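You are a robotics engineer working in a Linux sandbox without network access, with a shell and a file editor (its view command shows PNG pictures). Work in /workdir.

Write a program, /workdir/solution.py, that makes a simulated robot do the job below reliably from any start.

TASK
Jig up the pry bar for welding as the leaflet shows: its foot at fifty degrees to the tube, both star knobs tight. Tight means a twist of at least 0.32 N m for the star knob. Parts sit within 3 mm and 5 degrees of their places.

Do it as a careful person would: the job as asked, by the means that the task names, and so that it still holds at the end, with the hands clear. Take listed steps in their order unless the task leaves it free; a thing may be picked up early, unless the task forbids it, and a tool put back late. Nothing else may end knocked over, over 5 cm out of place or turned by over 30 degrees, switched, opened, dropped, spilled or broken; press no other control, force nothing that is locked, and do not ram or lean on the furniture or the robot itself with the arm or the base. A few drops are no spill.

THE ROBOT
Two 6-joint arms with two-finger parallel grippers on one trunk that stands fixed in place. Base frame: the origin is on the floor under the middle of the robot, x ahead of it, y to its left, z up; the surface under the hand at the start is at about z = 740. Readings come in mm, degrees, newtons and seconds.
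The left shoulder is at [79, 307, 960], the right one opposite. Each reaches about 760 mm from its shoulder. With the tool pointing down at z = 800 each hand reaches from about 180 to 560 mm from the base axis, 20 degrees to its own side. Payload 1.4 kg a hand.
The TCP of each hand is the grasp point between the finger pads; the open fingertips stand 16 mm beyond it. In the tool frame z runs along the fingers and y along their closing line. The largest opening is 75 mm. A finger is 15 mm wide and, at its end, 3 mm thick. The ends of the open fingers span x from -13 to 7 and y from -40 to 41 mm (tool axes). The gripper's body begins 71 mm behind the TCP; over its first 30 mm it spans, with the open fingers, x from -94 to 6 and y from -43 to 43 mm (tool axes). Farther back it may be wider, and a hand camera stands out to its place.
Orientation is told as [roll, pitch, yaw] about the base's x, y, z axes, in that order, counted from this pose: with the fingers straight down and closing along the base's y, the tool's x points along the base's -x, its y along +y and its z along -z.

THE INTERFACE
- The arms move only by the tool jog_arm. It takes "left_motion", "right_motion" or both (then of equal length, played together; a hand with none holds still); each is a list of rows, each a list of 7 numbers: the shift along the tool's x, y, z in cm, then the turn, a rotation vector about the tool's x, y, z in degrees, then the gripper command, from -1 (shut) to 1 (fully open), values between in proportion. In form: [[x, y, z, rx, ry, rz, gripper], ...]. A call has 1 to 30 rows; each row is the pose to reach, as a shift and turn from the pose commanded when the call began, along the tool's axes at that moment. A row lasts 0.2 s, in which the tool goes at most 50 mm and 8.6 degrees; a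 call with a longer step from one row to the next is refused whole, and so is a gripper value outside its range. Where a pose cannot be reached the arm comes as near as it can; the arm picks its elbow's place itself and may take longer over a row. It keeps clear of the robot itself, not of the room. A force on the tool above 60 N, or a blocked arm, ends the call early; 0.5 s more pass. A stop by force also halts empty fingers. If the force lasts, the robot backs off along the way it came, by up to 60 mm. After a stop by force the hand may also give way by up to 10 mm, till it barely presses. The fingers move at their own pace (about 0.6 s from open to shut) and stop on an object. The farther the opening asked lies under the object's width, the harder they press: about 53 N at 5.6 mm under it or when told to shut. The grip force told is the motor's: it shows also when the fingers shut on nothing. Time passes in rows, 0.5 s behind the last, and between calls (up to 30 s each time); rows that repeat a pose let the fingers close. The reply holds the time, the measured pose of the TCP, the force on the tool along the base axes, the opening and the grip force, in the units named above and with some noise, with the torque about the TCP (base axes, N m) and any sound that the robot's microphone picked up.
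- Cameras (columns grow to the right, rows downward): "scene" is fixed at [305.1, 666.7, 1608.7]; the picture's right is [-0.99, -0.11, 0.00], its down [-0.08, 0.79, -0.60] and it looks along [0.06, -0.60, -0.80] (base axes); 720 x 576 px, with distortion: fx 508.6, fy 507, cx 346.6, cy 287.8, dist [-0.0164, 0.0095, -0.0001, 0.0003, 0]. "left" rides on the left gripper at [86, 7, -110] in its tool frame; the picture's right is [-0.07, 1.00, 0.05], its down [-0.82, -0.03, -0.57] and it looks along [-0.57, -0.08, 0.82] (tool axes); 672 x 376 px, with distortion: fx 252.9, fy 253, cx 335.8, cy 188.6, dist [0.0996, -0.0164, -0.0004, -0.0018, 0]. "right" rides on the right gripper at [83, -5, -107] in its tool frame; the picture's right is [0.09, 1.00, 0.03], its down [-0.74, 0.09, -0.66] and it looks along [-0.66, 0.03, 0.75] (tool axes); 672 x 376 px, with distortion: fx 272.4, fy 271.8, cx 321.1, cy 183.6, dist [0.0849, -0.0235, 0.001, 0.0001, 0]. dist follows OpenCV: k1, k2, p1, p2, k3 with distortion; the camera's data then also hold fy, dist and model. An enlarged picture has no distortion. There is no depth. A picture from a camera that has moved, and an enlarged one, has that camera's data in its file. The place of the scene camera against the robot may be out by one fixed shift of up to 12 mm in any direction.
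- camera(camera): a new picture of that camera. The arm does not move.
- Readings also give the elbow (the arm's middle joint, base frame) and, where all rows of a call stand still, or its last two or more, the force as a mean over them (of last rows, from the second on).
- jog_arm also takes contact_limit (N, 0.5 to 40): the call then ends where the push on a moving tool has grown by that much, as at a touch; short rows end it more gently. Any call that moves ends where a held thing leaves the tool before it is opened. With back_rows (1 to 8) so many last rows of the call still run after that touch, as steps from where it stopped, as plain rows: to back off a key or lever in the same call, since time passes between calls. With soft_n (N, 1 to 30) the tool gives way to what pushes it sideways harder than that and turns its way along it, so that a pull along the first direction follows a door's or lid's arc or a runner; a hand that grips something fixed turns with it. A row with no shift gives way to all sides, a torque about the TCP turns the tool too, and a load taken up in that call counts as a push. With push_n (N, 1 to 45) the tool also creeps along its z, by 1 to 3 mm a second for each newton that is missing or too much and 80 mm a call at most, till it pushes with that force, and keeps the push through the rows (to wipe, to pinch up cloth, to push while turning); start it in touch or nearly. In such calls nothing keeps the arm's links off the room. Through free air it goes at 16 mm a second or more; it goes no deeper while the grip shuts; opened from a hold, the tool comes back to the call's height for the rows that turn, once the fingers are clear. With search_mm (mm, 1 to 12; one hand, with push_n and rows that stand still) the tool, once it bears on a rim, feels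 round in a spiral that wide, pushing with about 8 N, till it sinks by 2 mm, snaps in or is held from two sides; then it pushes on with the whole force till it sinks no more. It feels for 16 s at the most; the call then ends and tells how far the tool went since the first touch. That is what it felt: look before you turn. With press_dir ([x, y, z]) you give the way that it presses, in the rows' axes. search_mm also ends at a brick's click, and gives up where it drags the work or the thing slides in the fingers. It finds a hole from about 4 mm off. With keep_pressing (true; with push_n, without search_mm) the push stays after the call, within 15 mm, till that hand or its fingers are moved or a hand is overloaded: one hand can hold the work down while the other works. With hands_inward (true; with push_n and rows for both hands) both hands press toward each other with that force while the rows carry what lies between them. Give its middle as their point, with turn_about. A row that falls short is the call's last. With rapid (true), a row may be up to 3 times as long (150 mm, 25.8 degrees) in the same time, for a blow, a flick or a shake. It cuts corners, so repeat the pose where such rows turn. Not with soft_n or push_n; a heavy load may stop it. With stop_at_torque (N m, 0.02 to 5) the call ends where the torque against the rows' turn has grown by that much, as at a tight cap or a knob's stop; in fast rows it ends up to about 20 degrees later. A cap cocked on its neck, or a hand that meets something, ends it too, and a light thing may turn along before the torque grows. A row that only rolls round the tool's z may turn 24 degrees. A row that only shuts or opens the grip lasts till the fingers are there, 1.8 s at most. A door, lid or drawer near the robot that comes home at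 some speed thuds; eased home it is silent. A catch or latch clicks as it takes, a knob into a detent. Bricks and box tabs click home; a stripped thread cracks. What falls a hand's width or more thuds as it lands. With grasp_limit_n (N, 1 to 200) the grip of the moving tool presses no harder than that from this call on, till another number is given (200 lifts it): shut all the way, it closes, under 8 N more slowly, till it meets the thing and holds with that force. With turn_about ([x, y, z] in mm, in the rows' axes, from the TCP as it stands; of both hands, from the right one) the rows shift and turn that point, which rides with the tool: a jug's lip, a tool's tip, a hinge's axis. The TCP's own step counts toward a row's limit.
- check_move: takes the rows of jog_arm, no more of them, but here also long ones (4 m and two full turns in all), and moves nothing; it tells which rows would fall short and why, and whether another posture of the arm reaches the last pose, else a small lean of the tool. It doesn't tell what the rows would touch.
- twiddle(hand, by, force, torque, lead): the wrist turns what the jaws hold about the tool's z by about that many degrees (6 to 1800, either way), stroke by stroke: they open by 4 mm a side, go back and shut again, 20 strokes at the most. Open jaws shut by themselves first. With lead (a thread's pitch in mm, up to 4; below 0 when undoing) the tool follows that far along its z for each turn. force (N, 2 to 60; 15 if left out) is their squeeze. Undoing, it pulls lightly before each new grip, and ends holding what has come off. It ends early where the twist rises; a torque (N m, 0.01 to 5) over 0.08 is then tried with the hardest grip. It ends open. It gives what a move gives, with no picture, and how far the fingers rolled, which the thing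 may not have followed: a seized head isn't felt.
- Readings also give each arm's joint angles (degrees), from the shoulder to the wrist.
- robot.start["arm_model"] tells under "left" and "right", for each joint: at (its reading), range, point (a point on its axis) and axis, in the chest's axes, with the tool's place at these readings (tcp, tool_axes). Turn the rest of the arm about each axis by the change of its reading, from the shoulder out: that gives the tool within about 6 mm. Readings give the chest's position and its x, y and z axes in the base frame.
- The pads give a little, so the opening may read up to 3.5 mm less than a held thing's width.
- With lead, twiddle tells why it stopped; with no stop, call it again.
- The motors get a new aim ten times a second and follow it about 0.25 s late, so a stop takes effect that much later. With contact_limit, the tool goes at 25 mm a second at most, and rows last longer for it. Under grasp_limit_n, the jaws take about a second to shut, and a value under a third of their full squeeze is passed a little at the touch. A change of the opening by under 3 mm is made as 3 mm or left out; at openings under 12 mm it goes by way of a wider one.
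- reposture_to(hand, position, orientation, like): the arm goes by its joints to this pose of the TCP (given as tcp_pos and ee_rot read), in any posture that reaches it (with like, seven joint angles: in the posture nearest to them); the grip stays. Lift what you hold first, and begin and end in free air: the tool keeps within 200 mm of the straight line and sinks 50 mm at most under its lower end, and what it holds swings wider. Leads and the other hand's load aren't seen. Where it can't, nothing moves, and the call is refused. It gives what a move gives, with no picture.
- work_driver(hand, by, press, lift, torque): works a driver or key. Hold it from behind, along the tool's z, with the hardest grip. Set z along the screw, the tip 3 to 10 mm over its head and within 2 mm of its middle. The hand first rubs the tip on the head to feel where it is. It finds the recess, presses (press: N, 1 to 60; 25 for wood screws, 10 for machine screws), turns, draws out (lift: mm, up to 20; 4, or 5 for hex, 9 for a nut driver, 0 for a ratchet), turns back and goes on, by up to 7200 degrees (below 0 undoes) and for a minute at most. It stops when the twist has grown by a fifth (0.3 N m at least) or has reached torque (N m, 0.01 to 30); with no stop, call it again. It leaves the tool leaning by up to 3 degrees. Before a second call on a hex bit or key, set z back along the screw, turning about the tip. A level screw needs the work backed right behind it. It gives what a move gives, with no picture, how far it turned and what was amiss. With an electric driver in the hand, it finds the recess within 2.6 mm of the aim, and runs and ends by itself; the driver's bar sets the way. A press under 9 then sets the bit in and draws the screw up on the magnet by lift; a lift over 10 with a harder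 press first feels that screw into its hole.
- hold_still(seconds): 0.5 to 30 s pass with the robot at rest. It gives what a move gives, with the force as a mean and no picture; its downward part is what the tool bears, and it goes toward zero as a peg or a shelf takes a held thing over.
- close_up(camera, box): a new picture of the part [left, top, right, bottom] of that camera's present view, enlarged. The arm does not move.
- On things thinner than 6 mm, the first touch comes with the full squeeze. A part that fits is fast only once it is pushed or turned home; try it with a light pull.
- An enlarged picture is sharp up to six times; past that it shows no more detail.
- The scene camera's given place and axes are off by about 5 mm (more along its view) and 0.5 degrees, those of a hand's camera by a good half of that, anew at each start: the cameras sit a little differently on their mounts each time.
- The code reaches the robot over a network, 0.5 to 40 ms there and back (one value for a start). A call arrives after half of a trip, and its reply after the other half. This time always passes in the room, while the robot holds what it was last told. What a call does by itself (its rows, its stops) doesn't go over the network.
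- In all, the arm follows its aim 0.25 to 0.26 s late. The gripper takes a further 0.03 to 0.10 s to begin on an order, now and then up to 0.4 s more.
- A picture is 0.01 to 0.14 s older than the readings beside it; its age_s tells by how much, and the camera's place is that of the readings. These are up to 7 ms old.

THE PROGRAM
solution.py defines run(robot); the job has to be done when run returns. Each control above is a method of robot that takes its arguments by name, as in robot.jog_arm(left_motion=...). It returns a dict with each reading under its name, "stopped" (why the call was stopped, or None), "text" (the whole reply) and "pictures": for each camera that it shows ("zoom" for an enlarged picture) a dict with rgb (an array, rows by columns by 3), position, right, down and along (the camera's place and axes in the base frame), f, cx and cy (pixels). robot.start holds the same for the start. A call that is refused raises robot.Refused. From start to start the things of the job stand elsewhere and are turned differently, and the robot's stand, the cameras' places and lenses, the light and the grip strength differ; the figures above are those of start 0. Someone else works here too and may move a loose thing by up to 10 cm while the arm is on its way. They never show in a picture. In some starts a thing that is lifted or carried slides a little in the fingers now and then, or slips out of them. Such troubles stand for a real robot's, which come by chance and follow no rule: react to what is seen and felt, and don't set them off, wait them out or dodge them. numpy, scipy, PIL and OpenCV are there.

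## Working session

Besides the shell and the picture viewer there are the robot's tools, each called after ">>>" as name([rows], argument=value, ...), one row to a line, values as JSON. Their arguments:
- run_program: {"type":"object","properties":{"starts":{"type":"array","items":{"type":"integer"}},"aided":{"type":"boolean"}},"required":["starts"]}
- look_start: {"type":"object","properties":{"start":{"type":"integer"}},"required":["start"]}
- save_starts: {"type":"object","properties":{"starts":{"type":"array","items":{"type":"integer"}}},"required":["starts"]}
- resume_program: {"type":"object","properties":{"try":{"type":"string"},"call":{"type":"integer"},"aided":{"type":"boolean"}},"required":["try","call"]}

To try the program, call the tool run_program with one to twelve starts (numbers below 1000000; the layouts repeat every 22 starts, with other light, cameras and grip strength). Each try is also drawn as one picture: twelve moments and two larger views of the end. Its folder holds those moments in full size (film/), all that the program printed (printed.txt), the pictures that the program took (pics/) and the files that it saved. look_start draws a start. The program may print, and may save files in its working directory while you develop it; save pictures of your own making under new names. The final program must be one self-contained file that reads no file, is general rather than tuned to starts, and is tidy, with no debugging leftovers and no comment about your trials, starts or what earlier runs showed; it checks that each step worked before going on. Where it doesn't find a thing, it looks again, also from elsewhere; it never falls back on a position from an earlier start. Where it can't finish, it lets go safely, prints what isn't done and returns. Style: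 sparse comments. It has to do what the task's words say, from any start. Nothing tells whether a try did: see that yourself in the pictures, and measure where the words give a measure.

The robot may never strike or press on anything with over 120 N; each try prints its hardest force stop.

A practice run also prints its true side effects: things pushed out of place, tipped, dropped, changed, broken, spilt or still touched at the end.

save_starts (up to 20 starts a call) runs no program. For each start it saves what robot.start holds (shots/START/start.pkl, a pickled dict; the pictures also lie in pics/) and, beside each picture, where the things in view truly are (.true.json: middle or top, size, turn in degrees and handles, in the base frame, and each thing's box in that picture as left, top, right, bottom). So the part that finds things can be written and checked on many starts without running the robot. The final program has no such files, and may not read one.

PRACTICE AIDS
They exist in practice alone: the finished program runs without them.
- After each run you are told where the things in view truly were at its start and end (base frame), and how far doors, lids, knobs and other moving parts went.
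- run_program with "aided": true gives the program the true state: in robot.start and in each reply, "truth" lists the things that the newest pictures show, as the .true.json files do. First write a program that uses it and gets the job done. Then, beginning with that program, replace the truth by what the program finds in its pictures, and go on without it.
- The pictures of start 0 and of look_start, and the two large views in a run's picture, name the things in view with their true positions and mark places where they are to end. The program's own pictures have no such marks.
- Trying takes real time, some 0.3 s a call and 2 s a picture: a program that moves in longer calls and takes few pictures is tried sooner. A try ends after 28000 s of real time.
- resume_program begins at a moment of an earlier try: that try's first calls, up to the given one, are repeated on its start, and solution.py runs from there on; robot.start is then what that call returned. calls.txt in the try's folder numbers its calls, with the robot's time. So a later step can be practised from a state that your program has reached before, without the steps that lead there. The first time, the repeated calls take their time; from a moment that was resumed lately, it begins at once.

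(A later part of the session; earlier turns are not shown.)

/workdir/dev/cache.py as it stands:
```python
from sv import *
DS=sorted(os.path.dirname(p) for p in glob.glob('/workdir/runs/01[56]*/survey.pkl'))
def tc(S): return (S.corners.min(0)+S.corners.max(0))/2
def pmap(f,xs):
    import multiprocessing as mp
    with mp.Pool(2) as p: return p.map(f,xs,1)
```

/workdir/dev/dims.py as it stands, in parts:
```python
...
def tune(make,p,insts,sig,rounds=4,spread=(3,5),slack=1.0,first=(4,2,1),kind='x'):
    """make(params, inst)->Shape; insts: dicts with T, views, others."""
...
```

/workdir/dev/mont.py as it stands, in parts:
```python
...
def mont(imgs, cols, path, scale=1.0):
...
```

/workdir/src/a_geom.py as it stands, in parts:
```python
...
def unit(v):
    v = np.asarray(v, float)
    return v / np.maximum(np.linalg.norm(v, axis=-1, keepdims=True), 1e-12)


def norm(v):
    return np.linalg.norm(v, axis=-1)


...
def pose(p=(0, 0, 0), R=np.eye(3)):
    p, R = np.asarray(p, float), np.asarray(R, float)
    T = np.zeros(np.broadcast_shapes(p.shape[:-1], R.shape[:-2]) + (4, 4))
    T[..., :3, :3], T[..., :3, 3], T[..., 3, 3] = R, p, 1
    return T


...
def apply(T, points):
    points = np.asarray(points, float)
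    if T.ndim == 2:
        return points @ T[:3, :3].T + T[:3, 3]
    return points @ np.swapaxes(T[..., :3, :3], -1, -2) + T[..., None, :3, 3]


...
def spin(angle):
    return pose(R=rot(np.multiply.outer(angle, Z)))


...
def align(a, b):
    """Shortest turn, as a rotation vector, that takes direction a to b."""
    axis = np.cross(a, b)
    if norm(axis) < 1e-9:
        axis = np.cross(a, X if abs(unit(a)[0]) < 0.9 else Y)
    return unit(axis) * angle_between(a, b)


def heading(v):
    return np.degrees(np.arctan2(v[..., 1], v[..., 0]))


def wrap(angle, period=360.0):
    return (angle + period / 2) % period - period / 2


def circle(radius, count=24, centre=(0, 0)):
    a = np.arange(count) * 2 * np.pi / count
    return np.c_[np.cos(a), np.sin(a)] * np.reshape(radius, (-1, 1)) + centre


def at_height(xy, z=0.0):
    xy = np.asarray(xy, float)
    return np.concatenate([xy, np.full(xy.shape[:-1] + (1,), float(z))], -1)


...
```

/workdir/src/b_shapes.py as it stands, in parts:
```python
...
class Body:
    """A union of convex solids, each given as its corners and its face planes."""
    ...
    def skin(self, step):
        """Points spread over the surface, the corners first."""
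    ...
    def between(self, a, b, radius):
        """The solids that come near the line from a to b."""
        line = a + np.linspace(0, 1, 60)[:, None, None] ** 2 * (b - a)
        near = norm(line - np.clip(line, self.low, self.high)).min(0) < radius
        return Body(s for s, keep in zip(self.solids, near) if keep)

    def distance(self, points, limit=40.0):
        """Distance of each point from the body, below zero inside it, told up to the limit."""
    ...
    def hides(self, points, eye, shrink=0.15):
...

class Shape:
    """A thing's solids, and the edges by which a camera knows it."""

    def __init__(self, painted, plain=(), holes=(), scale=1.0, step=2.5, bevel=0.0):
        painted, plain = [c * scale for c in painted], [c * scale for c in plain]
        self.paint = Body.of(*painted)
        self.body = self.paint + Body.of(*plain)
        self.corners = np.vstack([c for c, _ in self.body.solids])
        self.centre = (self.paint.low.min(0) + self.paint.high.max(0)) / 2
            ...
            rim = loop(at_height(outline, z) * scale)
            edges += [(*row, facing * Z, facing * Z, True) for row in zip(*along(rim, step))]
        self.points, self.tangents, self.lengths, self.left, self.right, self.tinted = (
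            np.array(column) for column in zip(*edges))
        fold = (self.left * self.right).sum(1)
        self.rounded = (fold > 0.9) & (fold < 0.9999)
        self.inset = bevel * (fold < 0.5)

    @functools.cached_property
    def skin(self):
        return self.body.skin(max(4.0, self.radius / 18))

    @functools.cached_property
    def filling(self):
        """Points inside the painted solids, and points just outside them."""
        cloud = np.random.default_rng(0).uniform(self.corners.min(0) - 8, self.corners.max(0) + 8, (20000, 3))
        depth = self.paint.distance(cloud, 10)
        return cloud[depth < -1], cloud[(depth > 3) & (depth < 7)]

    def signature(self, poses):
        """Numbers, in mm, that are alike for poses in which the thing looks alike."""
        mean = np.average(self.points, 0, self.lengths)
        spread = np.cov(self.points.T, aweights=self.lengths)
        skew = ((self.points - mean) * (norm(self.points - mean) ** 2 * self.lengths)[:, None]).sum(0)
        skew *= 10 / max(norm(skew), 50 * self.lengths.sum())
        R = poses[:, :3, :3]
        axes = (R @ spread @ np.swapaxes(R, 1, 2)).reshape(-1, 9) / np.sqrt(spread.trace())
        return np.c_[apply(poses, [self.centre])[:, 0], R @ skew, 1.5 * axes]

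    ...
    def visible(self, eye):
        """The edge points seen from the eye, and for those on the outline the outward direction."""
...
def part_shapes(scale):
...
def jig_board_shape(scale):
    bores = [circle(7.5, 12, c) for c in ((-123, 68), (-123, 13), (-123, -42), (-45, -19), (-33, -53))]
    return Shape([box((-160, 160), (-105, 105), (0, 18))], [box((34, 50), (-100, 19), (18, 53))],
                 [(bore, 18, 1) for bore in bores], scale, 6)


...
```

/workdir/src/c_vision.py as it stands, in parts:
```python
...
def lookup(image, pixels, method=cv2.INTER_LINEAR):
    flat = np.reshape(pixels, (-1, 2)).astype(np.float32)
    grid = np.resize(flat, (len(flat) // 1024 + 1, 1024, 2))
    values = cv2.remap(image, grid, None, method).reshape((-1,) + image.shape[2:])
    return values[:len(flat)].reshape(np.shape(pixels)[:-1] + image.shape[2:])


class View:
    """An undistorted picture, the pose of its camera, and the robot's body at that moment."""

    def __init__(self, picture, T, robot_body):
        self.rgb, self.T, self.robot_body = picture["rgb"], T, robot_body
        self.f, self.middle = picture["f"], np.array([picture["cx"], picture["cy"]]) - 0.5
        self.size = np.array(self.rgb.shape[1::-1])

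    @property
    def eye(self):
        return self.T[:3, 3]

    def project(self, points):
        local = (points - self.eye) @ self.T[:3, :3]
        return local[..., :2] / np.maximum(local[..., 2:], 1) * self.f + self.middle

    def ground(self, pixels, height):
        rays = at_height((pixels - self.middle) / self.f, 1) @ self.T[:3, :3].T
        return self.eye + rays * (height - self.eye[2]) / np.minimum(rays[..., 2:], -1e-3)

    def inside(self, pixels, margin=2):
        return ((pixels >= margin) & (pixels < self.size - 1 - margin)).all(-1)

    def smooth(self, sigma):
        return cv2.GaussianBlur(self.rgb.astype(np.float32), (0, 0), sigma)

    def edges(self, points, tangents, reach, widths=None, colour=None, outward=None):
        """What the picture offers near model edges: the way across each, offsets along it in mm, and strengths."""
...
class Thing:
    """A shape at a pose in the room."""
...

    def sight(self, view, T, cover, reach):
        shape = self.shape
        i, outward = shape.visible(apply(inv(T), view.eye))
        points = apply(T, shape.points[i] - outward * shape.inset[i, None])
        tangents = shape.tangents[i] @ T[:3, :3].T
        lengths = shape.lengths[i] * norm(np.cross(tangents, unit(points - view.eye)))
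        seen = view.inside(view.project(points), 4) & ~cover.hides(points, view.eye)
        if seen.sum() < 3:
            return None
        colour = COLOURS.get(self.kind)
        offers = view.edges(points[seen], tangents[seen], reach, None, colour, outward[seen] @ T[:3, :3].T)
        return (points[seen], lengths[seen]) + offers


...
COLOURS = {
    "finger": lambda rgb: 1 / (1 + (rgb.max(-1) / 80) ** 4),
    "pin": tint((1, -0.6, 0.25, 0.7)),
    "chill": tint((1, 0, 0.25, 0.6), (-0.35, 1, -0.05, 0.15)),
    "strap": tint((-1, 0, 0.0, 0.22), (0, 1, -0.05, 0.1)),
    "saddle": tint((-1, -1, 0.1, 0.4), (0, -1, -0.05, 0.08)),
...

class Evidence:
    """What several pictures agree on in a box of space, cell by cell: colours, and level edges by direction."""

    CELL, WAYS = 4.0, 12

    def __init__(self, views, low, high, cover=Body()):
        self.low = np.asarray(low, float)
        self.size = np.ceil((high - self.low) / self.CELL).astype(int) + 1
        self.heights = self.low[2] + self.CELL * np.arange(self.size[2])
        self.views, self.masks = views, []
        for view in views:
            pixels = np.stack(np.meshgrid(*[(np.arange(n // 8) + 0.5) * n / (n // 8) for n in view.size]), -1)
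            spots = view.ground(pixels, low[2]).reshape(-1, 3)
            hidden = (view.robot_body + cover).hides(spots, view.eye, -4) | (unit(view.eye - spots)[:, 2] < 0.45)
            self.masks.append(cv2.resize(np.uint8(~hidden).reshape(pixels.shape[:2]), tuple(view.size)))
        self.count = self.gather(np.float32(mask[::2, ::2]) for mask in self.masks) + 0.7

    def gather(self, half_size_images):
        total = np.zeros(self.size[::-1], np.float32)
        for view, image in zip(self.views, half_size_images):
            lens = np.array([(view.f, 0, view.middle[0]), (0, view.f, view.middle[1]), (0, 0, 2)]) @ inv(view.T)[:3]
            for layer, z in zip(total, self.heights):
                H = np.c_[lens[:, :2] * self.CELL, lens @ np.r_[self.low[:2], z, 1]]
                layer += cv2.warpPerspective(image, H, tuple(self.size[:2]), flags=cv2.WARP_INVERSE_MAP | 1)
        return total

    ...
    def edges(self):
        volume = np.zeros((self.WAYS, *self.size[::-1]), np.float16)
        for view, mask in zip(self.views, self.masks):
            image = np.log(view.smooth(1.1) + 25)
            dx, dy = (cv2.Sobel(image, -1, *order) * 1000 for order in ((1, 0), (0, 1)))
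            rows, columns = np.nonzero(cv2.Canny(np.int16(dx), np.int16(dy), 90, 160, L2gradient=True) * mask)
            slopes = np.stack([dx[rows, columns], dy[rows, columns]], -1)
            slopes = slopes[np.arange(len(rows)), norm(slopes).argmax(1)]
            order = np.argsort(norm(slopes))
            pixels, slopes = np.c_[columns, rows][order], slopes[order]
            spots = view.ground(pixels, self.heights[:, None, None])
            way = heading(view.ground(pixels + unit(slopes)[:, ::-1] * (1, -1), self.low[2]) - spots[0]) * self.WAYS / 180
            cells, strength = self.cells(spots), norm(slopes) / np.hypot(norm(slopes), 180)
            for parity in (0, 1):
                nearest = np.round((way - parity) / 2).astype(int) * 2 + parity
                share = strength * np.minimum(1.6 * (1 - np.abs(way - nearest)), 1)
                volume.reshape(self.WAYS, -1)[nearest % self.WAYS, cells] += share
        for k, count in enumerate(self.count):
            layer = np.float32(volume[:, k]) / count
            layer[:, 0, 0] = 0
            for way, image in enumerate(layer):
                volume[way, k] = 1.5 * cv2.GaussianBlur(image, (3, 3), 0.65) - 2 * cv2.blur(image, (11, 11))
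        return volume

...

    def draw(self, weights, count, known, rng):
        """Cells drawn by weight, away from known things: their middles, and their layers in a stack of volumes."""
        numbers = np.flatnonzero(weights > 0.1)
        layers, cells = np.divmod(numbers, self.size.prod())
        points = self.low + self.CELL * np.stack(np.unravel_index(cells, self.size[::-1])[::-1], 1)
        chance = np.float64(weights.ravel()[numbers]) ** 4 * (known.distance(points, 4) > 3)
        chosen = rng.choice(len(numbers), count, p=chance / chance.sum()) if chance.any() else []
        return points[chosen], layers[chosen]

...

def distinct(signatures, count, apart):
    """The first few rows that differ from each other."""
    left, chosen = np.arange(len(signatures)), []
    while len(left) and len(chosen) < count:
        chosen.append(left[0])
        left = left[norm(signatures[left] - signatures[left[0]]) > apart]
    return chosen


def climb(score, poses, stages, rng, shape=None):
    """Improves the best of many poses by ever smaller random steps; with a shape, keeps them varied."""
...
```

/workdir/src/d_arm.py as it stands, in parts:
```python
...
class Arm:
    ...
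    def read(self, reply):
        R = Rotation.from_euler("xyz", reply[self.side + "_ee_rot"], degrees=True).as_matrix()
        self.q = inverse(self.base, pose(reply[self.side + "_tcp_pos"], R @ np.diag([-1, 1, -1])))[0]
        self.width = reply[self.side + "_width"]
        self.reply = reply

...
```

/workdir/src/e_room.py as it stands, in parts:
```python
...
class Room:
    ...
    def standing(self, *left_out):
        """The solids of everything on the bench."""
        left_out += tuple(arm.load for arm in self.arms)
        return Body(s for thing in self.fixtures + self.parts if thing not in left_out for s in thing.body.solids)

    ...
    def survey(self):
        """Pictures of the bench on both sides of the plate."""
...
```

```bash
cd /workdir && python3 - <<'E'
s=open('src/b_shapes.py').read()
s=s.replace('''    def signature(self, poses):''','''    @functools.cached_property
    def aspects(self):
        """For each way of looking: some edge points, their directions, the outward ways, and the edges' length."""
        table = []
        for way in LOOKS:
            i, outward = self.visible(self.centre + (300 + 2 * self.radius) * way)
            lengths = np.cumsum(self.lengths[i] * norm(np.cross(self.tangents[i], way)))
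            k = np.searchsorted(lengths, (np.arange(48) + 0.5) / 48 * lengths[-1])
            table.append((self.points[i[k]], self.tangents[i[k]], outward[k] * self.tinted[i[k], None], lengths[-1]))
        return [np.float32(column) for column in zip(*table)]

    def signature(self, poses):''')
s=s.replace('''class Shape:''','''def spread_on_sphere(count):
    z, a = np.linspace(-1, 1, 2 * count + 1)[1::2], np.arange(count) * np.pi * (3 - 5 ** 0.5)
    return np.c_[np.sqrt(1 - z * z) * np.cos(a), np.sqrt(1 - z * z) * np.sin(a), z]


LOOKS = spread_on_sphere(200)


class Shape:''')
open('src/b_shapes.py','w').write(s)
s=open('src/c_vision.py').read()
a=s.index('    def draw(self, weights'); b=s.index('def distinct')
s=s[:a]+'''    def middles(self, cells):
        return self.low + self.CELL * np.stack(np.unravel_index(cells, self.size[::-1])[::-1], 1)

    def blobs(self, colour, shape, known, count):
        """Places where most pictures show the colour and its surroundings do not."""
        votes, wide = self.votes(colour) ** 2, int(shape.radius / 3) * 2 + 3
        contrast = ndimage.uniform_filter(votes, 3) - 1.5 * ndimage.uniform_filter(votes, (3, wide, wide))
        contrast = ndimage.gaussian_filter(np.maximum(contrast, 0) ** 2, (1, shape.radius / 16, shape.radius / 16))
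        cells = np.flatnonzero((contrast > 1e-3) & (contrast == ndimage.maximum_filter(contrast, 3)))
        spots = self.middles(cells[np.argsort(-contrast.take(cells))])
        spots = spots[known.distance(spots) > -2]
        return spots[distinct(spots, count, 0.8 * shape.radius)]

    def level_poses(self, shape, rests, heights, known, count, rng):
        """Poses, resting between two heights, that lay the thing's level edges onto those of the pictures."""
        numbers = np.flatnonzero(self.edges > 0.1)
        ways, cells = np.divmod(numbers, self.size.prod())
        chance = np.float64(self.edges.take(numbers)) ** 4 * (known.distance(self.middles(cells), 4) > 3)
        if not chance.any():
            return []
        drawn = rng.choice(len(numbers), 150000, p=chance / chance.sum())
        rests = np.array(rests)[:, :3, :3]
        points, tangents = (np.array(column) for column in zip(*[self.level_edges(shape, R[2]) for R in rests]))
        face, index = rng.integers(len(rests), size=len(drawn)), rng.integers(points.shape[1], size=len(drawn))
        spots, anchors = self.middles(cells[drawn]), points[face, index]
        lowest = spots[:, 2] - (anchors * rests[face, 2]).sum(1) + (rests[:, 2] @ shape.corners.T).min(1)[face]
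        keep = (lowest > heights[0]) & (lowest < heights[1])
        if not keep.any():
            return []
        yaw = (ways[drawn] + rng.uniform(-0.5, 0.5, len(drawn))) * 180 / self.WAYS + 180 * (np.arange(len(drawn)) % 2)
        yaw -= heading(tangents @ np.swapaxes(rests, 1, 2))[face, index]
        R = rot(yaw[keep, None] * Z) @ rests[face[keep]]

        def score(poses):
            up = (poses[:, 2, :3] @ rests[:, 2].T).argmax(1)
            way = np.round(heading(tangents[up] @ np.swapaxes(poses[:, :3, :3], 1, 2)) * self.WAYS / 180)
            places = self.cells(apply(poses, points[up])) + way.astype(int) % self.WAYS * self.size.prod()
            return np.minimum(np.float32(self.edges.take(places)), 0.4).mean(1)

        turn = min(200 / shape.radius, 5) * np.array([0.5, 0.5, 1])
        stages = [(300, 20, 4, 1.5 * turn), (150, 30, 3, turn), (60, 40, 2, turn), (count, 40, 1.2, 0.6 * turn)]
        return climb(score, pose(spots[keep] - (R @ anchors[keep, :, None])[..., 0], R), stages, rng, shape)[0]

    @staticmethod
    def level_edges(shape, up, count=70):
        points, tangents = (column[LOOKS @ up > 0.8].reshape(-1, 3) for column in shape.aspects[:2])
        level = np.random.default_rng(0).choice(np.flatnonzero(np.abs(tangents @ up) < 0.4), count)
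        return points[level], tangents[level]


class Gallery:
    """Pictures of one place, brought to one scale and prepared to judge many poses of a thing at once."""

    WAYS = 8

    def __init__(self, kind, shape, centre, views, cover, leeway=25.0):
        self.shape, self.colour, self.sheets = shape, COLOURS.get(kind), []
        cell = 0.55 + shape.radius / 100
        self.size = size = 2 * int((1.15 * shape.radius + leeway) / cell)
        for view in views:
            R = rot(align(view.T[:3, 2], centre - view.eye)) @ view.T[:3, :3]
            ticks = ((np.arange(20) + 0.5) / 20 - 0.5) * size * cell
            spots = (centre + at_height(np.stack(np.meshgrid(ticks, ticks), -1)) @ R.T).reshape(-1, 3)
            near = spots + unit(view.eye - spots) * min(shape.radius, 30)
            hidden = (cover + view.robot_body).between(centre, view.eye, size * cell).hides(near, view.eye, -2)
            free = np.float32(view.inside(view.project(spots), 6) & ~hidden).reshape(20, 20)
            corner = centre - (R[:, 0] + R[:, 1]) * size / 2 * cell
            H = view.matrix @ np.vstack([np.c_[R[:, :2] * cell / 2, corner], Z])
            image = cv2.pyrDown(cv2.warpPerspective(view.rgb, H, (2 * size, 2 * size), flags=cv2.WARP_INVERSE_MAP | 1,
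                                                    borderMode=cv2.BORDER_REPLICATE))
            free = cv2.resize(free, (size, size))
            free[[0, -1]] = free[:, [0, -1]] = 0
            pixels, slopes, strength = edge_pixels(np.float32(image))
            layers = np.zeros((size, size, self.WAYS), np.float32)
            off = wrap((heading(slopes)[:, None] + 90) * self.WAYS / 180 - np.arange(self.WAYS), self.WAYS)
            layers[pixels[:, 1], pixels[:, 0]] = strength[:, None] * np.clip(2 - 2 * np.abs(off), 0, 1)
            layers = 1.5 * cv2.GaussianBlur(layers, (0, 0), 1.0) + 3 * cv2.GaussianBlur(layers, (0, 0), 3.0)
            layers -= 0.1 + cv2.blur(layers.mean(2), (21, 21))[..., None]
            paint = cv2.GaussianBlur(np.float32(self.colour(image)), (0, 0), 1.5) if self.colour else None
            self.sheets.append((np.float32(inv(pose(view.eye, R))), np.float32(norm(centre - view.eye) / cell),
                                layers, paint, free))

    def score(self, poses):
        points, tangents, outward, lengths = self.shape.aspects
        total, weight = np.zeros(len(poses)), 0.5
        for to_camera, f, layers, paint, free in self.sheets:
            local = to_camera @ np.float32(poses)
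            R, centres = local[:, :3, :3], apply(local, [self.shape.centre])
            look = ((centres @ R)[:, 0] @ LOOKS.T).argmin(1)
            x, y, z = np.moveaxis(R @ np.swapaxes(points[look], 1, 2) + local[:, :3, 3:], 1, 0)
            dx, dy, dz = np.moveaxis(R @ np.swapaxes(tangents[look], 1, 2), 1, 0)
            x, y = x / z, y / z

            def index(u, v):
                u, v = (np.clip(a + (self.size / 2 + 0.5), 0, self.size - 1).astype(np.int32) for a in (u, v))
                return v * self.size + u

            way = (np.arctan2(dy - y * dz, dx - x * dz) * (self.WAYS / np.pi) + (self.WAYS + 0.5)).astype(np.int32)
            here = index(f * x, f * y)
            merit = layers.take(here * self.WAYS + way % self.WAYS)
            if self.colour:
                ox, oy, _ = np.moveaxis(R @ np.swapaxes(outward[look], 1, 2), 1, 0) * 2.5
                merit += paint.take(index(f * x - ox, f * y - oy)) - paint.take(index(f * x + ox, f * y + oy))
            total += (merit * free.take(here)).mean(1) * np.sqrt(lengths[look] / lengths.mean())
            weight += free[self.size // 4:-self.size // 4, self.size // 4:-self.size // 4].mean()
        return total / weight


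'''+s[b:]
s=s.replace('''            image = np.log(view.smooth(1.1) + 25)
            dx, dy = (cv2.Sobel(image, -1, *order) * 1000 for order in ((1, 0), (0, 1)))
            rows, columns = np.nonzero(cv2.Canny(np.int16(dx), np.int16(dy), 90, 160, L2gradient=True) * mask)
            slopes = np.stack([dx[rows, columns], dy[rows, columns]], -1)
            slopes = slopes[np.arange(len(rows)), norm(slopes).argmax(1)]
            order = np.argsort(norm(slopes))
            pixels, slopes = np.c_[columns, rows][order], slopes[order]
''','''            pixels, slopes, strength = edge_pixels(view.smooth(1.1), mask)
''').replace("cells, strength = self.cells(spots), norm(slopes) / np.hypot(norm(slopes), 180)","cells = self.cells(spots)")
s=s.replace('''class Evidence:''','''def edge_pixels(image, mask=1):
    """The pixels on edges, the weakest first, with the slope across each and its strength."""
    dx, dy = (cv2.Sobel(np.log(image + 25), -1, *order) * 1000 for order in ((1, 0), (0, 1)))
    rows, columns = np.nonzero(cv2.Canny(np.int16(dx), np.int16(dy), 90, 160, L2gradient=True) * mask)
    slopes = np.stack([dx[rows, columns], dy[rows, columns]], -1)
    slopes = slopes[np.arange(len(rows)), norm(slopes).argmax(1)]
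    order = np.argsort(norm(slopes))
    return np.c_[columns, rows][order], slopes[order], (norm(slopes) / np.hypot(norm(slopes), 300))[order]


class Evidence:''')
s=s.replace('''            lens = np.array([(view.f, 0, view.middle[0]), (0, view.f, view.middle[1]), (0, 0, 2)]) @ inv(view.T)[:3]
''','''            lens = view.matrix * [[1], [1], [2]]
''').replace('''    def project(self, points):''','''    @property
    def matrix(self):
        return np.array([(self.f, 0, self.middle[0]), (0, self.f, self.middle[1]), Z]) @ inv(self.T)[:3]

    def project(self, points):''')
s=s.replace('''    def __init__(self, views, low, high, cover=Body()):''','''    def __init__(self, views, low, high, cover=Body(), explained=()):''')
s=s.replace('''tuple(view.size)))
        self.count =''','''tuple(view.size)))
            for thing in explained:
                thing.blot_edges(self.masks[-1], view)
        self.count =''')
s=s.replace('''    def sight(self, view, T, cover, reach):
        shape = self.shape''','''    def blot_edges(self, mask, view):
        shape = self.shape
        i, _ = shape.visible(apply(inv(self.T), view.eye))
        ends = shape.points[i, None] + (shape.tangents[i] * shape.lengths[i, None])[:, None] * [[-0.5], [0.5]]
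        ends = view.project(apply(self.T, ends))
        width = int(3 + 3 * view.f / norm(self.centre - view.eye))
        cv2.polylines(mask, np.int32(ends[view.inside(ends, -20).all(1)].round()), False, 0, width)

    def sight(self, view, T, cover, reach):
        shape = self.shape''')
open('src/c_vision.py','w').write(s)
E
cat > src/f_search.py <<'E'


# ------------------------------------------------------------ finding things

def best_views(views, centre, cover, count=6):
    """The pictures that show a place best."""
    spots = centre + np.vstack([np.eye(3), -np.eye(3)]) * (15, 15, 5)

    def quality(view):
        seen = view.inside(view.project(spots), 6)
        if seen.any():
            seen &= ~(cover + view.robot_body).hides(spots + 20 * unit(view.eye - centre), view.eye)
        ray = view.eye - centre
        return seen.mean() ** 2 * min(view.f / norm(ray), 1.6) * min(unit(ray)[2] / 0.6, 1)

    ranked = sorted(((quality(view), i) for i, view in enumerate(views)), reverse=True)
    return [views[i] for value, i in ranked[:count] if value > 0.15]


def plausible(shape, floor, known, centre):
    """A penalty for poses that sink into something or hang in the air."""
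    near = known.between(centre, centre + Z, shape.radius + 60)
    probes = shape.skin[distinct(shape.skin, 30, shape.radius / 2.5)]

    def penalty(poses):
        points = apply(poses, probes)
        lowest = np.minimum(points[..., 2] - floor, near.distance(points, 20)).min(1)
        return 0.02 * np.maximum(-lowest - 3, 0) + 0.005 * np.clip(lowest - 5, 0, 15)

    return penalty


def match_near(room, kind, shape, spot, views, known, seeds=(), leeway=None):
    """The likeliest poses of a thing near a spot, with their scores."""
    rng, leeway = room.rng, leeway or 3 + shape.radius / 8
    gallery = Gallery(kind, shape, spot, best_views(views, spot, known), known, 15 + 2 * leeway)
    penalty = plausible(shape, room.bench, known, spot)
    if len(seeds):
        flips = pose(shape.centre) @ pose(R=rot([0 * X, 180 * X, 180 * Y, 180 * Z])) @ pose(-shape.centre)
        poses = (np.array(seeds)[:, None] @ flips).reshape(-1, 4, 4)
    else:
        rests = np.array([T[:3, :3] for T, _ in shape.rests])
        R = rests[rng.integers(len(rests), size=int(50 * shape.radius))]
        R[::3], R[1::6] = rot(rng.normal(0, 300, (len(R[::3]), 3))), np.eye(3)
        R = rot(rng.uniform(0, 360, (len(R), 1)) * Z) @ R
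        poses = pose(spot + rng.normal(0, leeway, (len(R), 3)) - R @ shape.centre, R)
    turn = min(300 / shape.radius, 10)
    stages = [(70, 25, 3.5, 1.3 * turn), (35, 30, 2.5, turn), (16, 40, 1.6, 0.7 * turn), (8, 50, 1, 0.4 * turn),
              (3, 60, 0.6, 0.25 * turn)]
    return climb(lambda tried: gallery.score(tried) - penalty(tried), poses, stages, rng, shape)
E
cd dev; cat > t1.py <<'E'
from cache import *
cv2.setNumThreads(1)
def go(d):
    R,V,T=survey(d); t0=time.time(); sh=part_shapes(R.plate.scale)
    V=[v for v in V if v.tag in('scene','full')]; t1=time.time()
    E=Evidence(V,at_height(AREA[0],R.bench),at_height(AREA[1],R.bench+68),R.leaflet.body); t2=time.time(); out=[]
    for k,S in sh.items():
        if k not in COLOURS: continue
        n=sum(t['kind']==k for t in T); res=[]
        for b in E.blobs(COLOURS[k],S,R.standing(),n+4):
            P,s=match_near(R,k,S,b,V,R.standing()); res.append((s[0],apply(P[0],tc(S))))
        o=[]; c=np.array([r[1] for r in res]); s=np.array([r[0] for r in res]); far=np.ones(len(s),bool)
        for t in T:
            if t['kind']==k:
                e=norm(c-t['c']); far&=e>25; j=np.flatnonzero(e<25); j=j[np.argsort(-s[j])]; o.append('%d:%.0f(%d)'%(j[0],e[j[0]],100*s[j[0]]) if len(j) else 'X')
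        out.append(k[:3]+' '+','.join(o)+' ~%d'%(100*s[far].max(initial=0)))
    return ' '.join((d[-2:],'%.1f %.1f'%(t2-t1,time.time()-t2),' | '.join(out)))
print('\n'.join(pmap(go,DS)))
E
time python3 t1.py
```

```text
44 0.6 5.5 pin 1:4(49),0:3(42),2:5(42) ~29 | chi 2:4(50) ~29 | sad 1:4(60),0:3(64) ~20 | blo 0:14(58) ~47 | str 1:4(80),0:4(73) ~31 | kno 2:7(41),0:6(32) ~21
46 0.6 5.0 pin 1:7(42),2:2(43),0:3(53) ~18 | chi 2:7(53) ~33 | sad 1:5(47),0:1(40) ~23 | blo 0:6(44) ~37 | str 0:15(48),1:13(48) ~50 | kno 1:4(38),0:7(33) ~14
47 0.6 5.1 pin 2:4(49),1:4(55),0:4(51) ~47 | chi 0:3(57) ~31 | sad 1:2(53),0:5(62) ~40 | blo 0:6(73) ~41 | str 3:5(69),0:4(69) ~0 | kno 2:7(39),1:4(30) ~16
48 0.7 4.5 pin 0:4(40),2:7(29),1:6(33) ~0 | chi 3:4(57) ~27 | sad 1:3(56),0:5(65) ~24 | blo 0:10(28) ~40 | str 0:9(65),X ~42 | kno 1:4(55),2:4(48) ~29
49 0.7 5.4 pin 0:2(63),1:4(71),2:3(64) ~44 | chi 2:3(68) ~23 | sad 1:3(84),0:3(88) ~26 | blo 1:3(63) ~48 | str 1:4(80),0:3(86) ~23 | kno 2:4(44),0:8(34) ~35
50 0.6 4.7 pin 3:4(41),1:1(69),0:1(64) ~62 | chi 0:3(61) ~60 | sad 0:2(65),1:4(57) ~40 | blo 0:5(79) ~40 | str 0:4(52),1:12(40) ~23 | kno 0:5(40),1:4(40) ~21
51 0.7 5.9 pin 1:3(55),0:2(68),2:4(52) ~17 | chi 0:4(58) ~23 | sad 1:2(70),0:4(66) ~23 | blo 0:5(94) ~54 | str 1:3(78),0:6(51) ~0 | kno 1:6(36),0:7(35) ~21
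52 0.8 5.5 pin 2:2(57),1:5(46),0:5(52) ~20 | chi 0:4(56) ~23 | sad 1:4(61),0:4(62) ~22 | blo 0:5(84) ~28 | str 3:5(70),1:4(72) ~18 | kno 2:5(34),0:2(35) ~28
53 0.6 5.4 pin 2:4(37),1:2(43),0:2(43) ~26 | chi 0:4(51) ~22 | sad 0:2(70),1:1(64) ~20 | blo 0:6(72) ~48 | str 2:5(45),0:3(58) ~0 | kno 2:4(49),0:3(40) ~16
55 0.6 6.0 pin 2:4(61),0:11(47),1:4(52) ~19 | chi 0:4(74) ~36 | sad 0:4(62),1:3(74) ~22 | blo 0:5(61) ~30 | str 2:7(54),0:5(74) ~32 | kno 2:5(42),0:5(47) ~22
54 0.9 5.4 pin 1:3(60),2:2(58),0:2(65) ~39 | chi 0:3(82) ~20 | sad 1:4(72),0:2(53) ~59 | blo 0:3(50) ~51 | str 1:10(38),0:3(55) ~21 | kno 0:4(44),1:5(32) ~19
56 0.6 5.3 pin 2:3(57),1:3(52),0:4(65) ~23 | chi 0:4(71) ~23 | sad 0:2(77),1:5(62) ~19 | blo 0:8(72) ~61 | str 0:4(73),2:2(74) ~33 | kno 0:3(48),1:2(37) ~16
57 0.9 5.1 pin 2:1(55),1:3(49),0:3(55) ~26 | chi 3:2(75) ~46 | sad 0:3(62),1:2(57) ~21 | blo 0:1(74) ~60 | str 1:5(58),0:6(38) ~6 | kno 0:2(36),1:4(31) ~17
58 0.7 5.7 pin 1:5(51),0:4(66),2:4(75) ~23 | chi 0:8(62) ~25 | sad 1:5(68),0:5(67) ~18 | blo 0:5(70) ~0 | str 1:9(70),0:6(71) ~34 | kno 1:7(48),2:2(43) ~18
59 0.8 5.8 pin 1:2(46),0:4(45),2:3(61) ~42 | chi 3:3(49) ~20 | sad 0:7(68),1:7(65) ~21 | blo 2:7(53) ~52 | str 3:5(73),1:9(69) ~36 | kno 0:5(32),2:4(43) ~23
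60 0.7 4.7 pin 0:3(62),2:2(61),1:2(79) ~12 | chi 0:2(65) ~59 | sad 1:2(69),0:7(76) ~25 | blo 0:5(67) ~27 | str 2:11(63),0:6(64) ~0 | kno 3:4(50),0:2(37) ~13
61 0.6 5.0 pin 1:3(52),2:2(52),0:4(58) ~18 | chi 4:12(33) ~35 | sad 2:1(55),0:2(61) ~28 | blo X ~43 | str 0:3(57),2:5(60) ~0 | kno 1:3(47),0:2(48) ~24
62 0.6 5.5 pin 0:3(52),1:4(45),X ~23 | chi 0:4(53) ~20 | sad 1:5(72),0:5(58) ~20 | blo 0:4(65) ~51 | str 1:3(63),0:5(76) ~24 | kno 2:5(48),0:5(28) ~31
64 0.6 5.2 pin 2:4(49),1:5(56),0:6(49) ~16 | chi 0:5(76) ~24 | sad 1:5(65),0:6(60) ~31 | blo 2:8(51) ~42 | str 1:6(48),0:3(70) ~37 | kno 2:6(40),3:7(41) ~18
65 0.6 4.8 pin 0:4(59),2:4(57),1:4(65) ~38 | chi 0:6(63) ~12 | sad 0:4(64),1:4(66) ~39 | blo 3:3(63) ~50 | str 2:8(68),0:8(60) ~0 | kno 4:22(34),5:17(40) ~34
67 0.6 5.1 pin 5:2(41),2:2(45),0:2(47) ~16 | chi 3:4(70) ~30 | sad 0:5(72),1:3(74) ~44 | blo 0:5(88) ~52 | str 0:3(68),3:6(70) ~0 | kno X,0:2(39) ~29
real	1m20.880s
user	2m20.171s
sys	0m1.041s
```

```bash
cd /workdir/dev; cat > t2.py <<'E'
from cache import *
cv2.setNumThreads(1)
def go(d):
    R,V,T=survey(d); sh=part_shapes(R.plate.scale)
    V=[v for v in V if v.tag in('scene','full')]; out=[]; ims=[]
    for k in ('saddle','knob'):
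        t=[t for t in T if t['kind']==k][0]; S=sh[k]
        P,s=match_near(R,k,S,t['c'],V,R.standing()); vs=best_views(V,t['c'],R.standing()); th=Thing(k,S,P[0])
        f=Fit([th],vs,R.standing(),(5,10),(6,4,2,1),[4 if v.arm else 1 for v in vs])
        out.append('%s %.2f %s %s'%(k[:3],f.support,(apply(f.T,tc(S))-t['c']).round(1),' '.join('%s%.1f'%(v.arm.side[0] if v.arm else 'S',norm(x)) for v,x in zip(vs,f.shifts))))
        for v in (vs*2)[:6]:
            p=v.project(t['c']); r=45*v.f/norm(t['c']-v.eye); im=draw(v.rgb.copy(),v,th,T=f.T)
            ims.append(cv2.resize(cv2.getRectSubPix(im,(int(2*r),int(2*r)),tuple(p)),(130,130),interpolation=cv2.INTER_CUBIC))
    return d[-2:]+' '+' | '.join(out),ims
r=pmap(go,DS[:12]); print('\n'.join(a for a,_ in r)); mont(sum((b for _,b in r[:6]),[]),12,'/tmp/a.png')
E
time python3 t2.py
```

```text
44 sad 0.65 [-0.9 -1.9 -4. ] S0.2 S0.3 r3.1 r3.2 l2.1 r2.0 | kno 0.40 [-0.3  1.7 -0.5] S0.2 S0.2 S0.1 l2.7 l2.7 l3.9
46 sad 0.52 [ 0.6  1.9 -5. ] S0.6 r4.1 l2.0 l0.4 r3.0 r4.9 | kno 0.49 [ 1.8  1.3 -1.8] S0.2 l1.4 l1.6
47 sad 0.48 [ 1.8 -4.8 -7.1] S0.6 r21.0 S0.7 l4.9 r8.8 r4.8 | kno 0.51 [-0.9  1.1 -2.3] S0.1 S0.1 l1.7 S0.0 l1.2
48 sad 0.48 [ 0.5 -5.  -4.4] S0.3 S0.4 r2.0 l2.9 r4.0 r6.7 | kno 0.53 [ 7.5 -1.6 -7.1] S0.2 S0.3 S0.2 l5.4 l5.3 S0.2
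49 sad 0.75 [-0.2 -1.  -5.3] S0.7 r3.1 S0.4 r6.2 r4.1 r2.6 | kno 0.46 [  8.3  -4.7 -10.5] S0.2 S0.2 S0.2 S0.2 l6.5 l6.4
50 sad 0.49 [ 2.3 -2.2 -4.4] S0.4 l3.0 S0.3 S0.3 r5.1 r3.7 | kno 0.39 [-4.1 -0.  -2. ] S0.3 S0.2 l4.4 l0.7 l1.3 l1.0
51 sad 0.45 [ 3.2  0.6 -8.2] S0.4 S0.3 S0.3 r5.5 l5.0 l11.8 | kno 0.42 [-2.5 -0.2 -0.5] S0.2 S0.2 l1.7 S0.1 l3.8 l3.7
52 sad 0.51 [-1.9 -2.3 -5.2] S0.5 S0.5 l3.6 r4.3 l4.4 r4.6 | kno 0.48 [0.4 1.3 1.2] S0.1 l3.4 S0.2 l2.5 r2.9 l2.3
53 sad 0.55 [-0.2 -6.5 -6.2] S0.6 S0.6 S0.6 r12.6 r6.6 r7.2 | kno 0.53 [ 2.3  0.8 -3.4] S0.1 S0.0 S0.1 l2.2 l6.1 l1.7
55 sad 0.60 [-3.5 -3.3 -6.6] S0.9 r5.9 r7.2 S0.7 r4.2 r5.6 | kno 0.48 [1.5 1.2 0.4] S0.2 S0.2 l2.0 l1.8 r3.4
54 sad 0.68 [ 1.4 -2.9 -5.2] S0.4 S0.2 S0.1 r7.0 | kno 0.41 [-0.2  0.8 -1.1] S0.1 S0.0 l2.9 l1.1 l0.9 S0.1
56 sad 0.68 [ 0.8 -5.3 -5.1] S0.6 S0.5 r4.4 r5.3 r5.9 l2.6 | kno 0.56 [ 0.8 -1.3 -2.3] S0.3 S0.2 r5.0 S0.1 r1.6 r4.9
real	0m13.306s
user	0m20.446s
sys	0m0.511s
```

View /tmp/a.png

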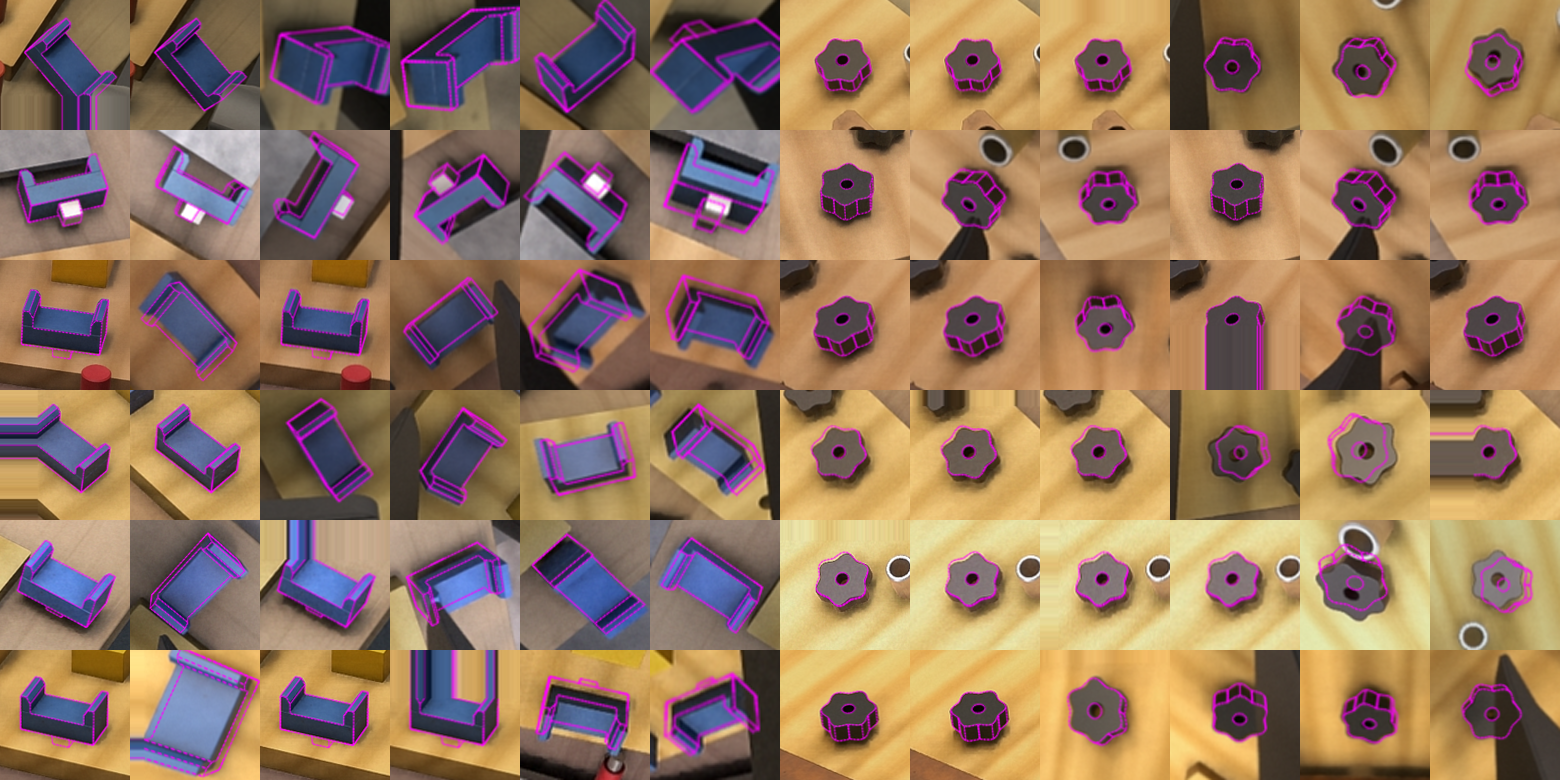

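```bash
cd /workdir/dev; cat > t2.py <<'E'
from cache import *
cv2.setNumThreads(1)
def go(d):
    R,V,T=survey(d); V=[v for v in V if v.tag in('scene','full')]; out=[]; ims=[]
    for v in V:
        if not v.arm: continue
        f=Fit([R.plate],[v],Body(),(8,1),(12,6,3,1.5))
        if f.found[0]>400: out.append('%s%.0f'%(v.arm.side[0],norm(apply(f.motion,f.centre)-f.centre)))
    t=[t for t in T if t['kind']=='jig parts board'][0]; S=jig_board_shape(R.plate.scale); SV=[v for v in V if not v.arm]
    f=max((Fit([Thing('b',S,pose(np.r_[t['c'][:2],R.bench])@spin(t['yaw']+y))],SV,Body(),np.diag([.01,.01,100,1e4,1e4,.1]),(10,5,2,1)) for y in (90,270)),key=lambda f:f.support); B=Thing('b',S,f.T); out.append('| %.2f'%f.support)
    for v in V:
        if not v.arm: continue
        f=Fit([B],[v],Body(),(8,.5),(14,7,3,1.5))
        if f.found[0]>400: out.append('%s%s'%(v.arm.side[0],','.join('%.0f'%x for x in apply(f.motion,f.centre)-f.centre)))
    g=apply(B.T,at_height(np.stack(np.meshgrid(np.arange(-175,175,.7),np.arange(-120,120,.7)),-1),18)*R.plate.scale); im=np.zeros(g.shape,np.uint8)
    for v in SV: p=v.project(g); m=v.inside(p); im[m]=lookup(v.rgb,p)[m]
    return d[-2:]+' '+' '.join(out),im
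r=pmap(go,DS[:12]); print('\n'.join(a for a,_ in r)); mont([b for _,b in r[:9]],3,'/tmp/a.png')
E
time python3 t2.py
```

```text
44 r4 | 0.66 l-1,-2,-3 l3,-3,-7 r-5,-0,-4 r-4,-2,-3 r-4,-2,-5 r-0,-2,-3 r-4,-3,-2 r-4,-2,-7 r-5,-2,-2 r-3,1,4
46 l2 l1 r3 | 0.55 l-1,0,-7 l2,2,-7 l2,1,-8 l-1,-0,-6 r-1,3,-10 r5,2,-6 r3,5,-2 r2,6,-4 r-3,4,-3 r-1,7,-2 r-1,3,-3 r7,3,4
47 r10 r4 | 0.53 l3,-3,1 l1,-6,-4 l1,-4,-1 l0,-5,1 r-2,-1,-8 r-3,-5,-7 r-3,-8,2 r-1,-6,-1 r-2,-6,0 r-0,-4,2 r-1,-4,-5 r-5,-6,-2
48 l1 l2 r5 | 0.65 l-2,3,1 l3,-0,-6 l-1,-1,-7 r-7,0,1 r-4,-0,1 r0,3,-6 r-5,-3,-2 r2,-1,-0 r7,1,-3 r-0,0,-2 r-2,-0,-4
49 l4 l2 | 0.61 l-0,-11,-10 l1,-5,-7 l1,-2,-6 l-2,2,2 r-1,-1,-3 r-2,-0,-0 r-1,0,-2 r1,-1,-3 r-2,3,-4 r-1,1,-3 r-2,-3,-0 r-2,-1,-2
50 l2 | 0.65 l-1,-5,-6 l7,-2,-10 r1,3,-8 r-4,-10,3 r-2,-2,-0 r-2,-5,-3 r-2,-5,-2 r-3,-2,-0
51 l2 | 0.59 l1,2,-1 l2,-3,-5 r-3,2,-6 r-3,0,-2 r-3,1,-1 r-3,-1,-1 r-5,3,3 r-3,0,1 r-3,1,0 r-3,-2,1
52 l1 r3 | 0.72 l-4,0,-1 l0,-3,-8 l2,-4,-5 r-3,-0,-5 r-5,-1,-3 r-3,2,-0 r-4,-1,-2 r-3,-3,1 r-4,-1,-0 r-4,-2,-7
53 l2 l1 r5 r5 | 0.55 l5,-3,-5 l3,-6,-3 l-0,-6,-5 r-2,-3,-8 r-5,-3,-4 r-5,-3,-1 r6,-2,1 r1,-1,0 r-4,-3,-3 r-3,-1,-4 r-1,-2,-7
55 l1 r3 r4 r3 r4 | 0.54 l-1,-6,-7 l2,-5,-3 l1,-5,-5 l-2,-6,-6 r-3,-4,-4 r-0,-2,-8 r-4,-3,-5 r-4,-5,-4 r-3,-4,-4 r-3,-6,1 r0,-3,-7 r-1,-2,0
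54 l3 l1 r3 | 0.61 l11,-17,-6 l9,-8,-11 r1,0,-4 r-1,-1,-4 r3,2,-5 r-2,4,-2 r-5,0,-2 r-1,-2,-4
56 l3 l3 r5 | 0.57 l2,1,-3 l5,-1,-3 l1,1,-7 l1,-1,-1
real	0m14.063s
user	0m19.858s
sys	0m0.663s
```

View /tmp/a.png

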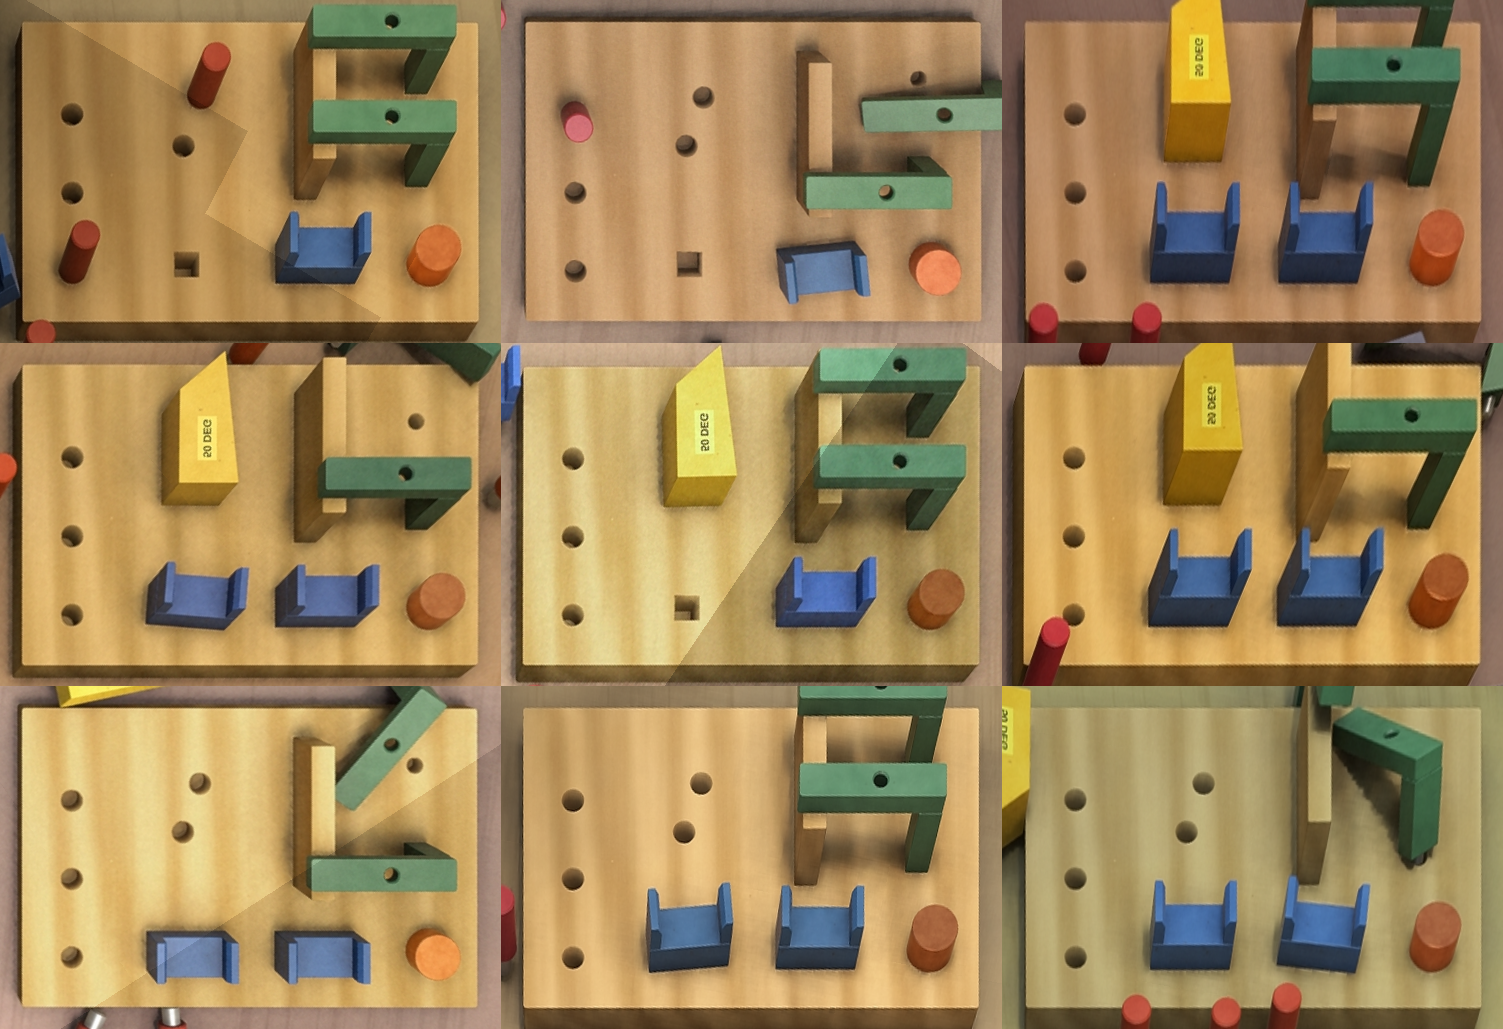

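```bash
cd /workdir/dev; cat > t2.py <<'E'
from cache import *
from dims import tune
cv2.setNumThreads(1)
def mk(p,I):
    b=[circle(p['r'],12,c) for c in ((p['x1'],p['y1']),(p['x1'],p['y1']-55),(p['x1'],p['y1']-110),(p['x2'],p['y2']),(p['x2']+12,p['y2']-34))]
    return Shape([box((-160, 160), (-p['w'], p['w']), (18-p['t'], 18))], [box((p['a'], p['b']), (p['c'], p['d']), (18, p['h']))],[(bore, 18, 1) for bore in b], I['scale'], 6,bevel=p['bev'])
def go(d):
    R,V,T=survey(d); V=[v for v in V if v.tag in('scene','full')]; out=[]
    t=[t for t in T if t['kind']=='jig parts board'][0]; S=jig_board_shape(R.plate.scale); SV=[v for v in V if not v.arm]
    f=max((Fit([Thing('b',S,pose(np.r_[t['c'][:2],R.bench])@spin(t['yaw']+y))],SV,Body(),np.diag([.01,.01,100,1e4,1e4,.1]),(10,5,2,1)) for y in (90,270)),key=lambda f:f.support); B=Thing('b',S,f.T)
    for v in V:
        if not v.arm: continue
        f=Fit([B],[v],Body(),(8,1),(14,7,3,1.5)); v.arm=None
        if f.found[0]>800: out.append(dict(T=f.T,views=[v],scale=R.plate.scale))
    return out
I=sum(map(go,DS[:10]),[])
tune(mk,dict(r=7.5,x1=-124,y1=69,x2=-46,y2=-19,w=105,t=18,a=34,b=50,c=-100,d=19,h=53,bev=0.2),I,dict(bev=.01),slack=0)
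E
time python3 t2.py
```

```text
x 50 rms 0.196 sup 0.73 r=7.64(0.01) x1=-124.96(0.03) y1=70.04(0.03) x2=-47.01(0.04) y2=-17.96(0.04) w=105.06(0.02) t=18.12(0.06) a=30.27(0.03) b=46.00(0.04) c=-99.93(0.18) d=19.75(0.05) h=52.29(0.05) bev=0.20(0.01)
real	0m29.309s
user	0m23.781s
sys	0m0.379s
```

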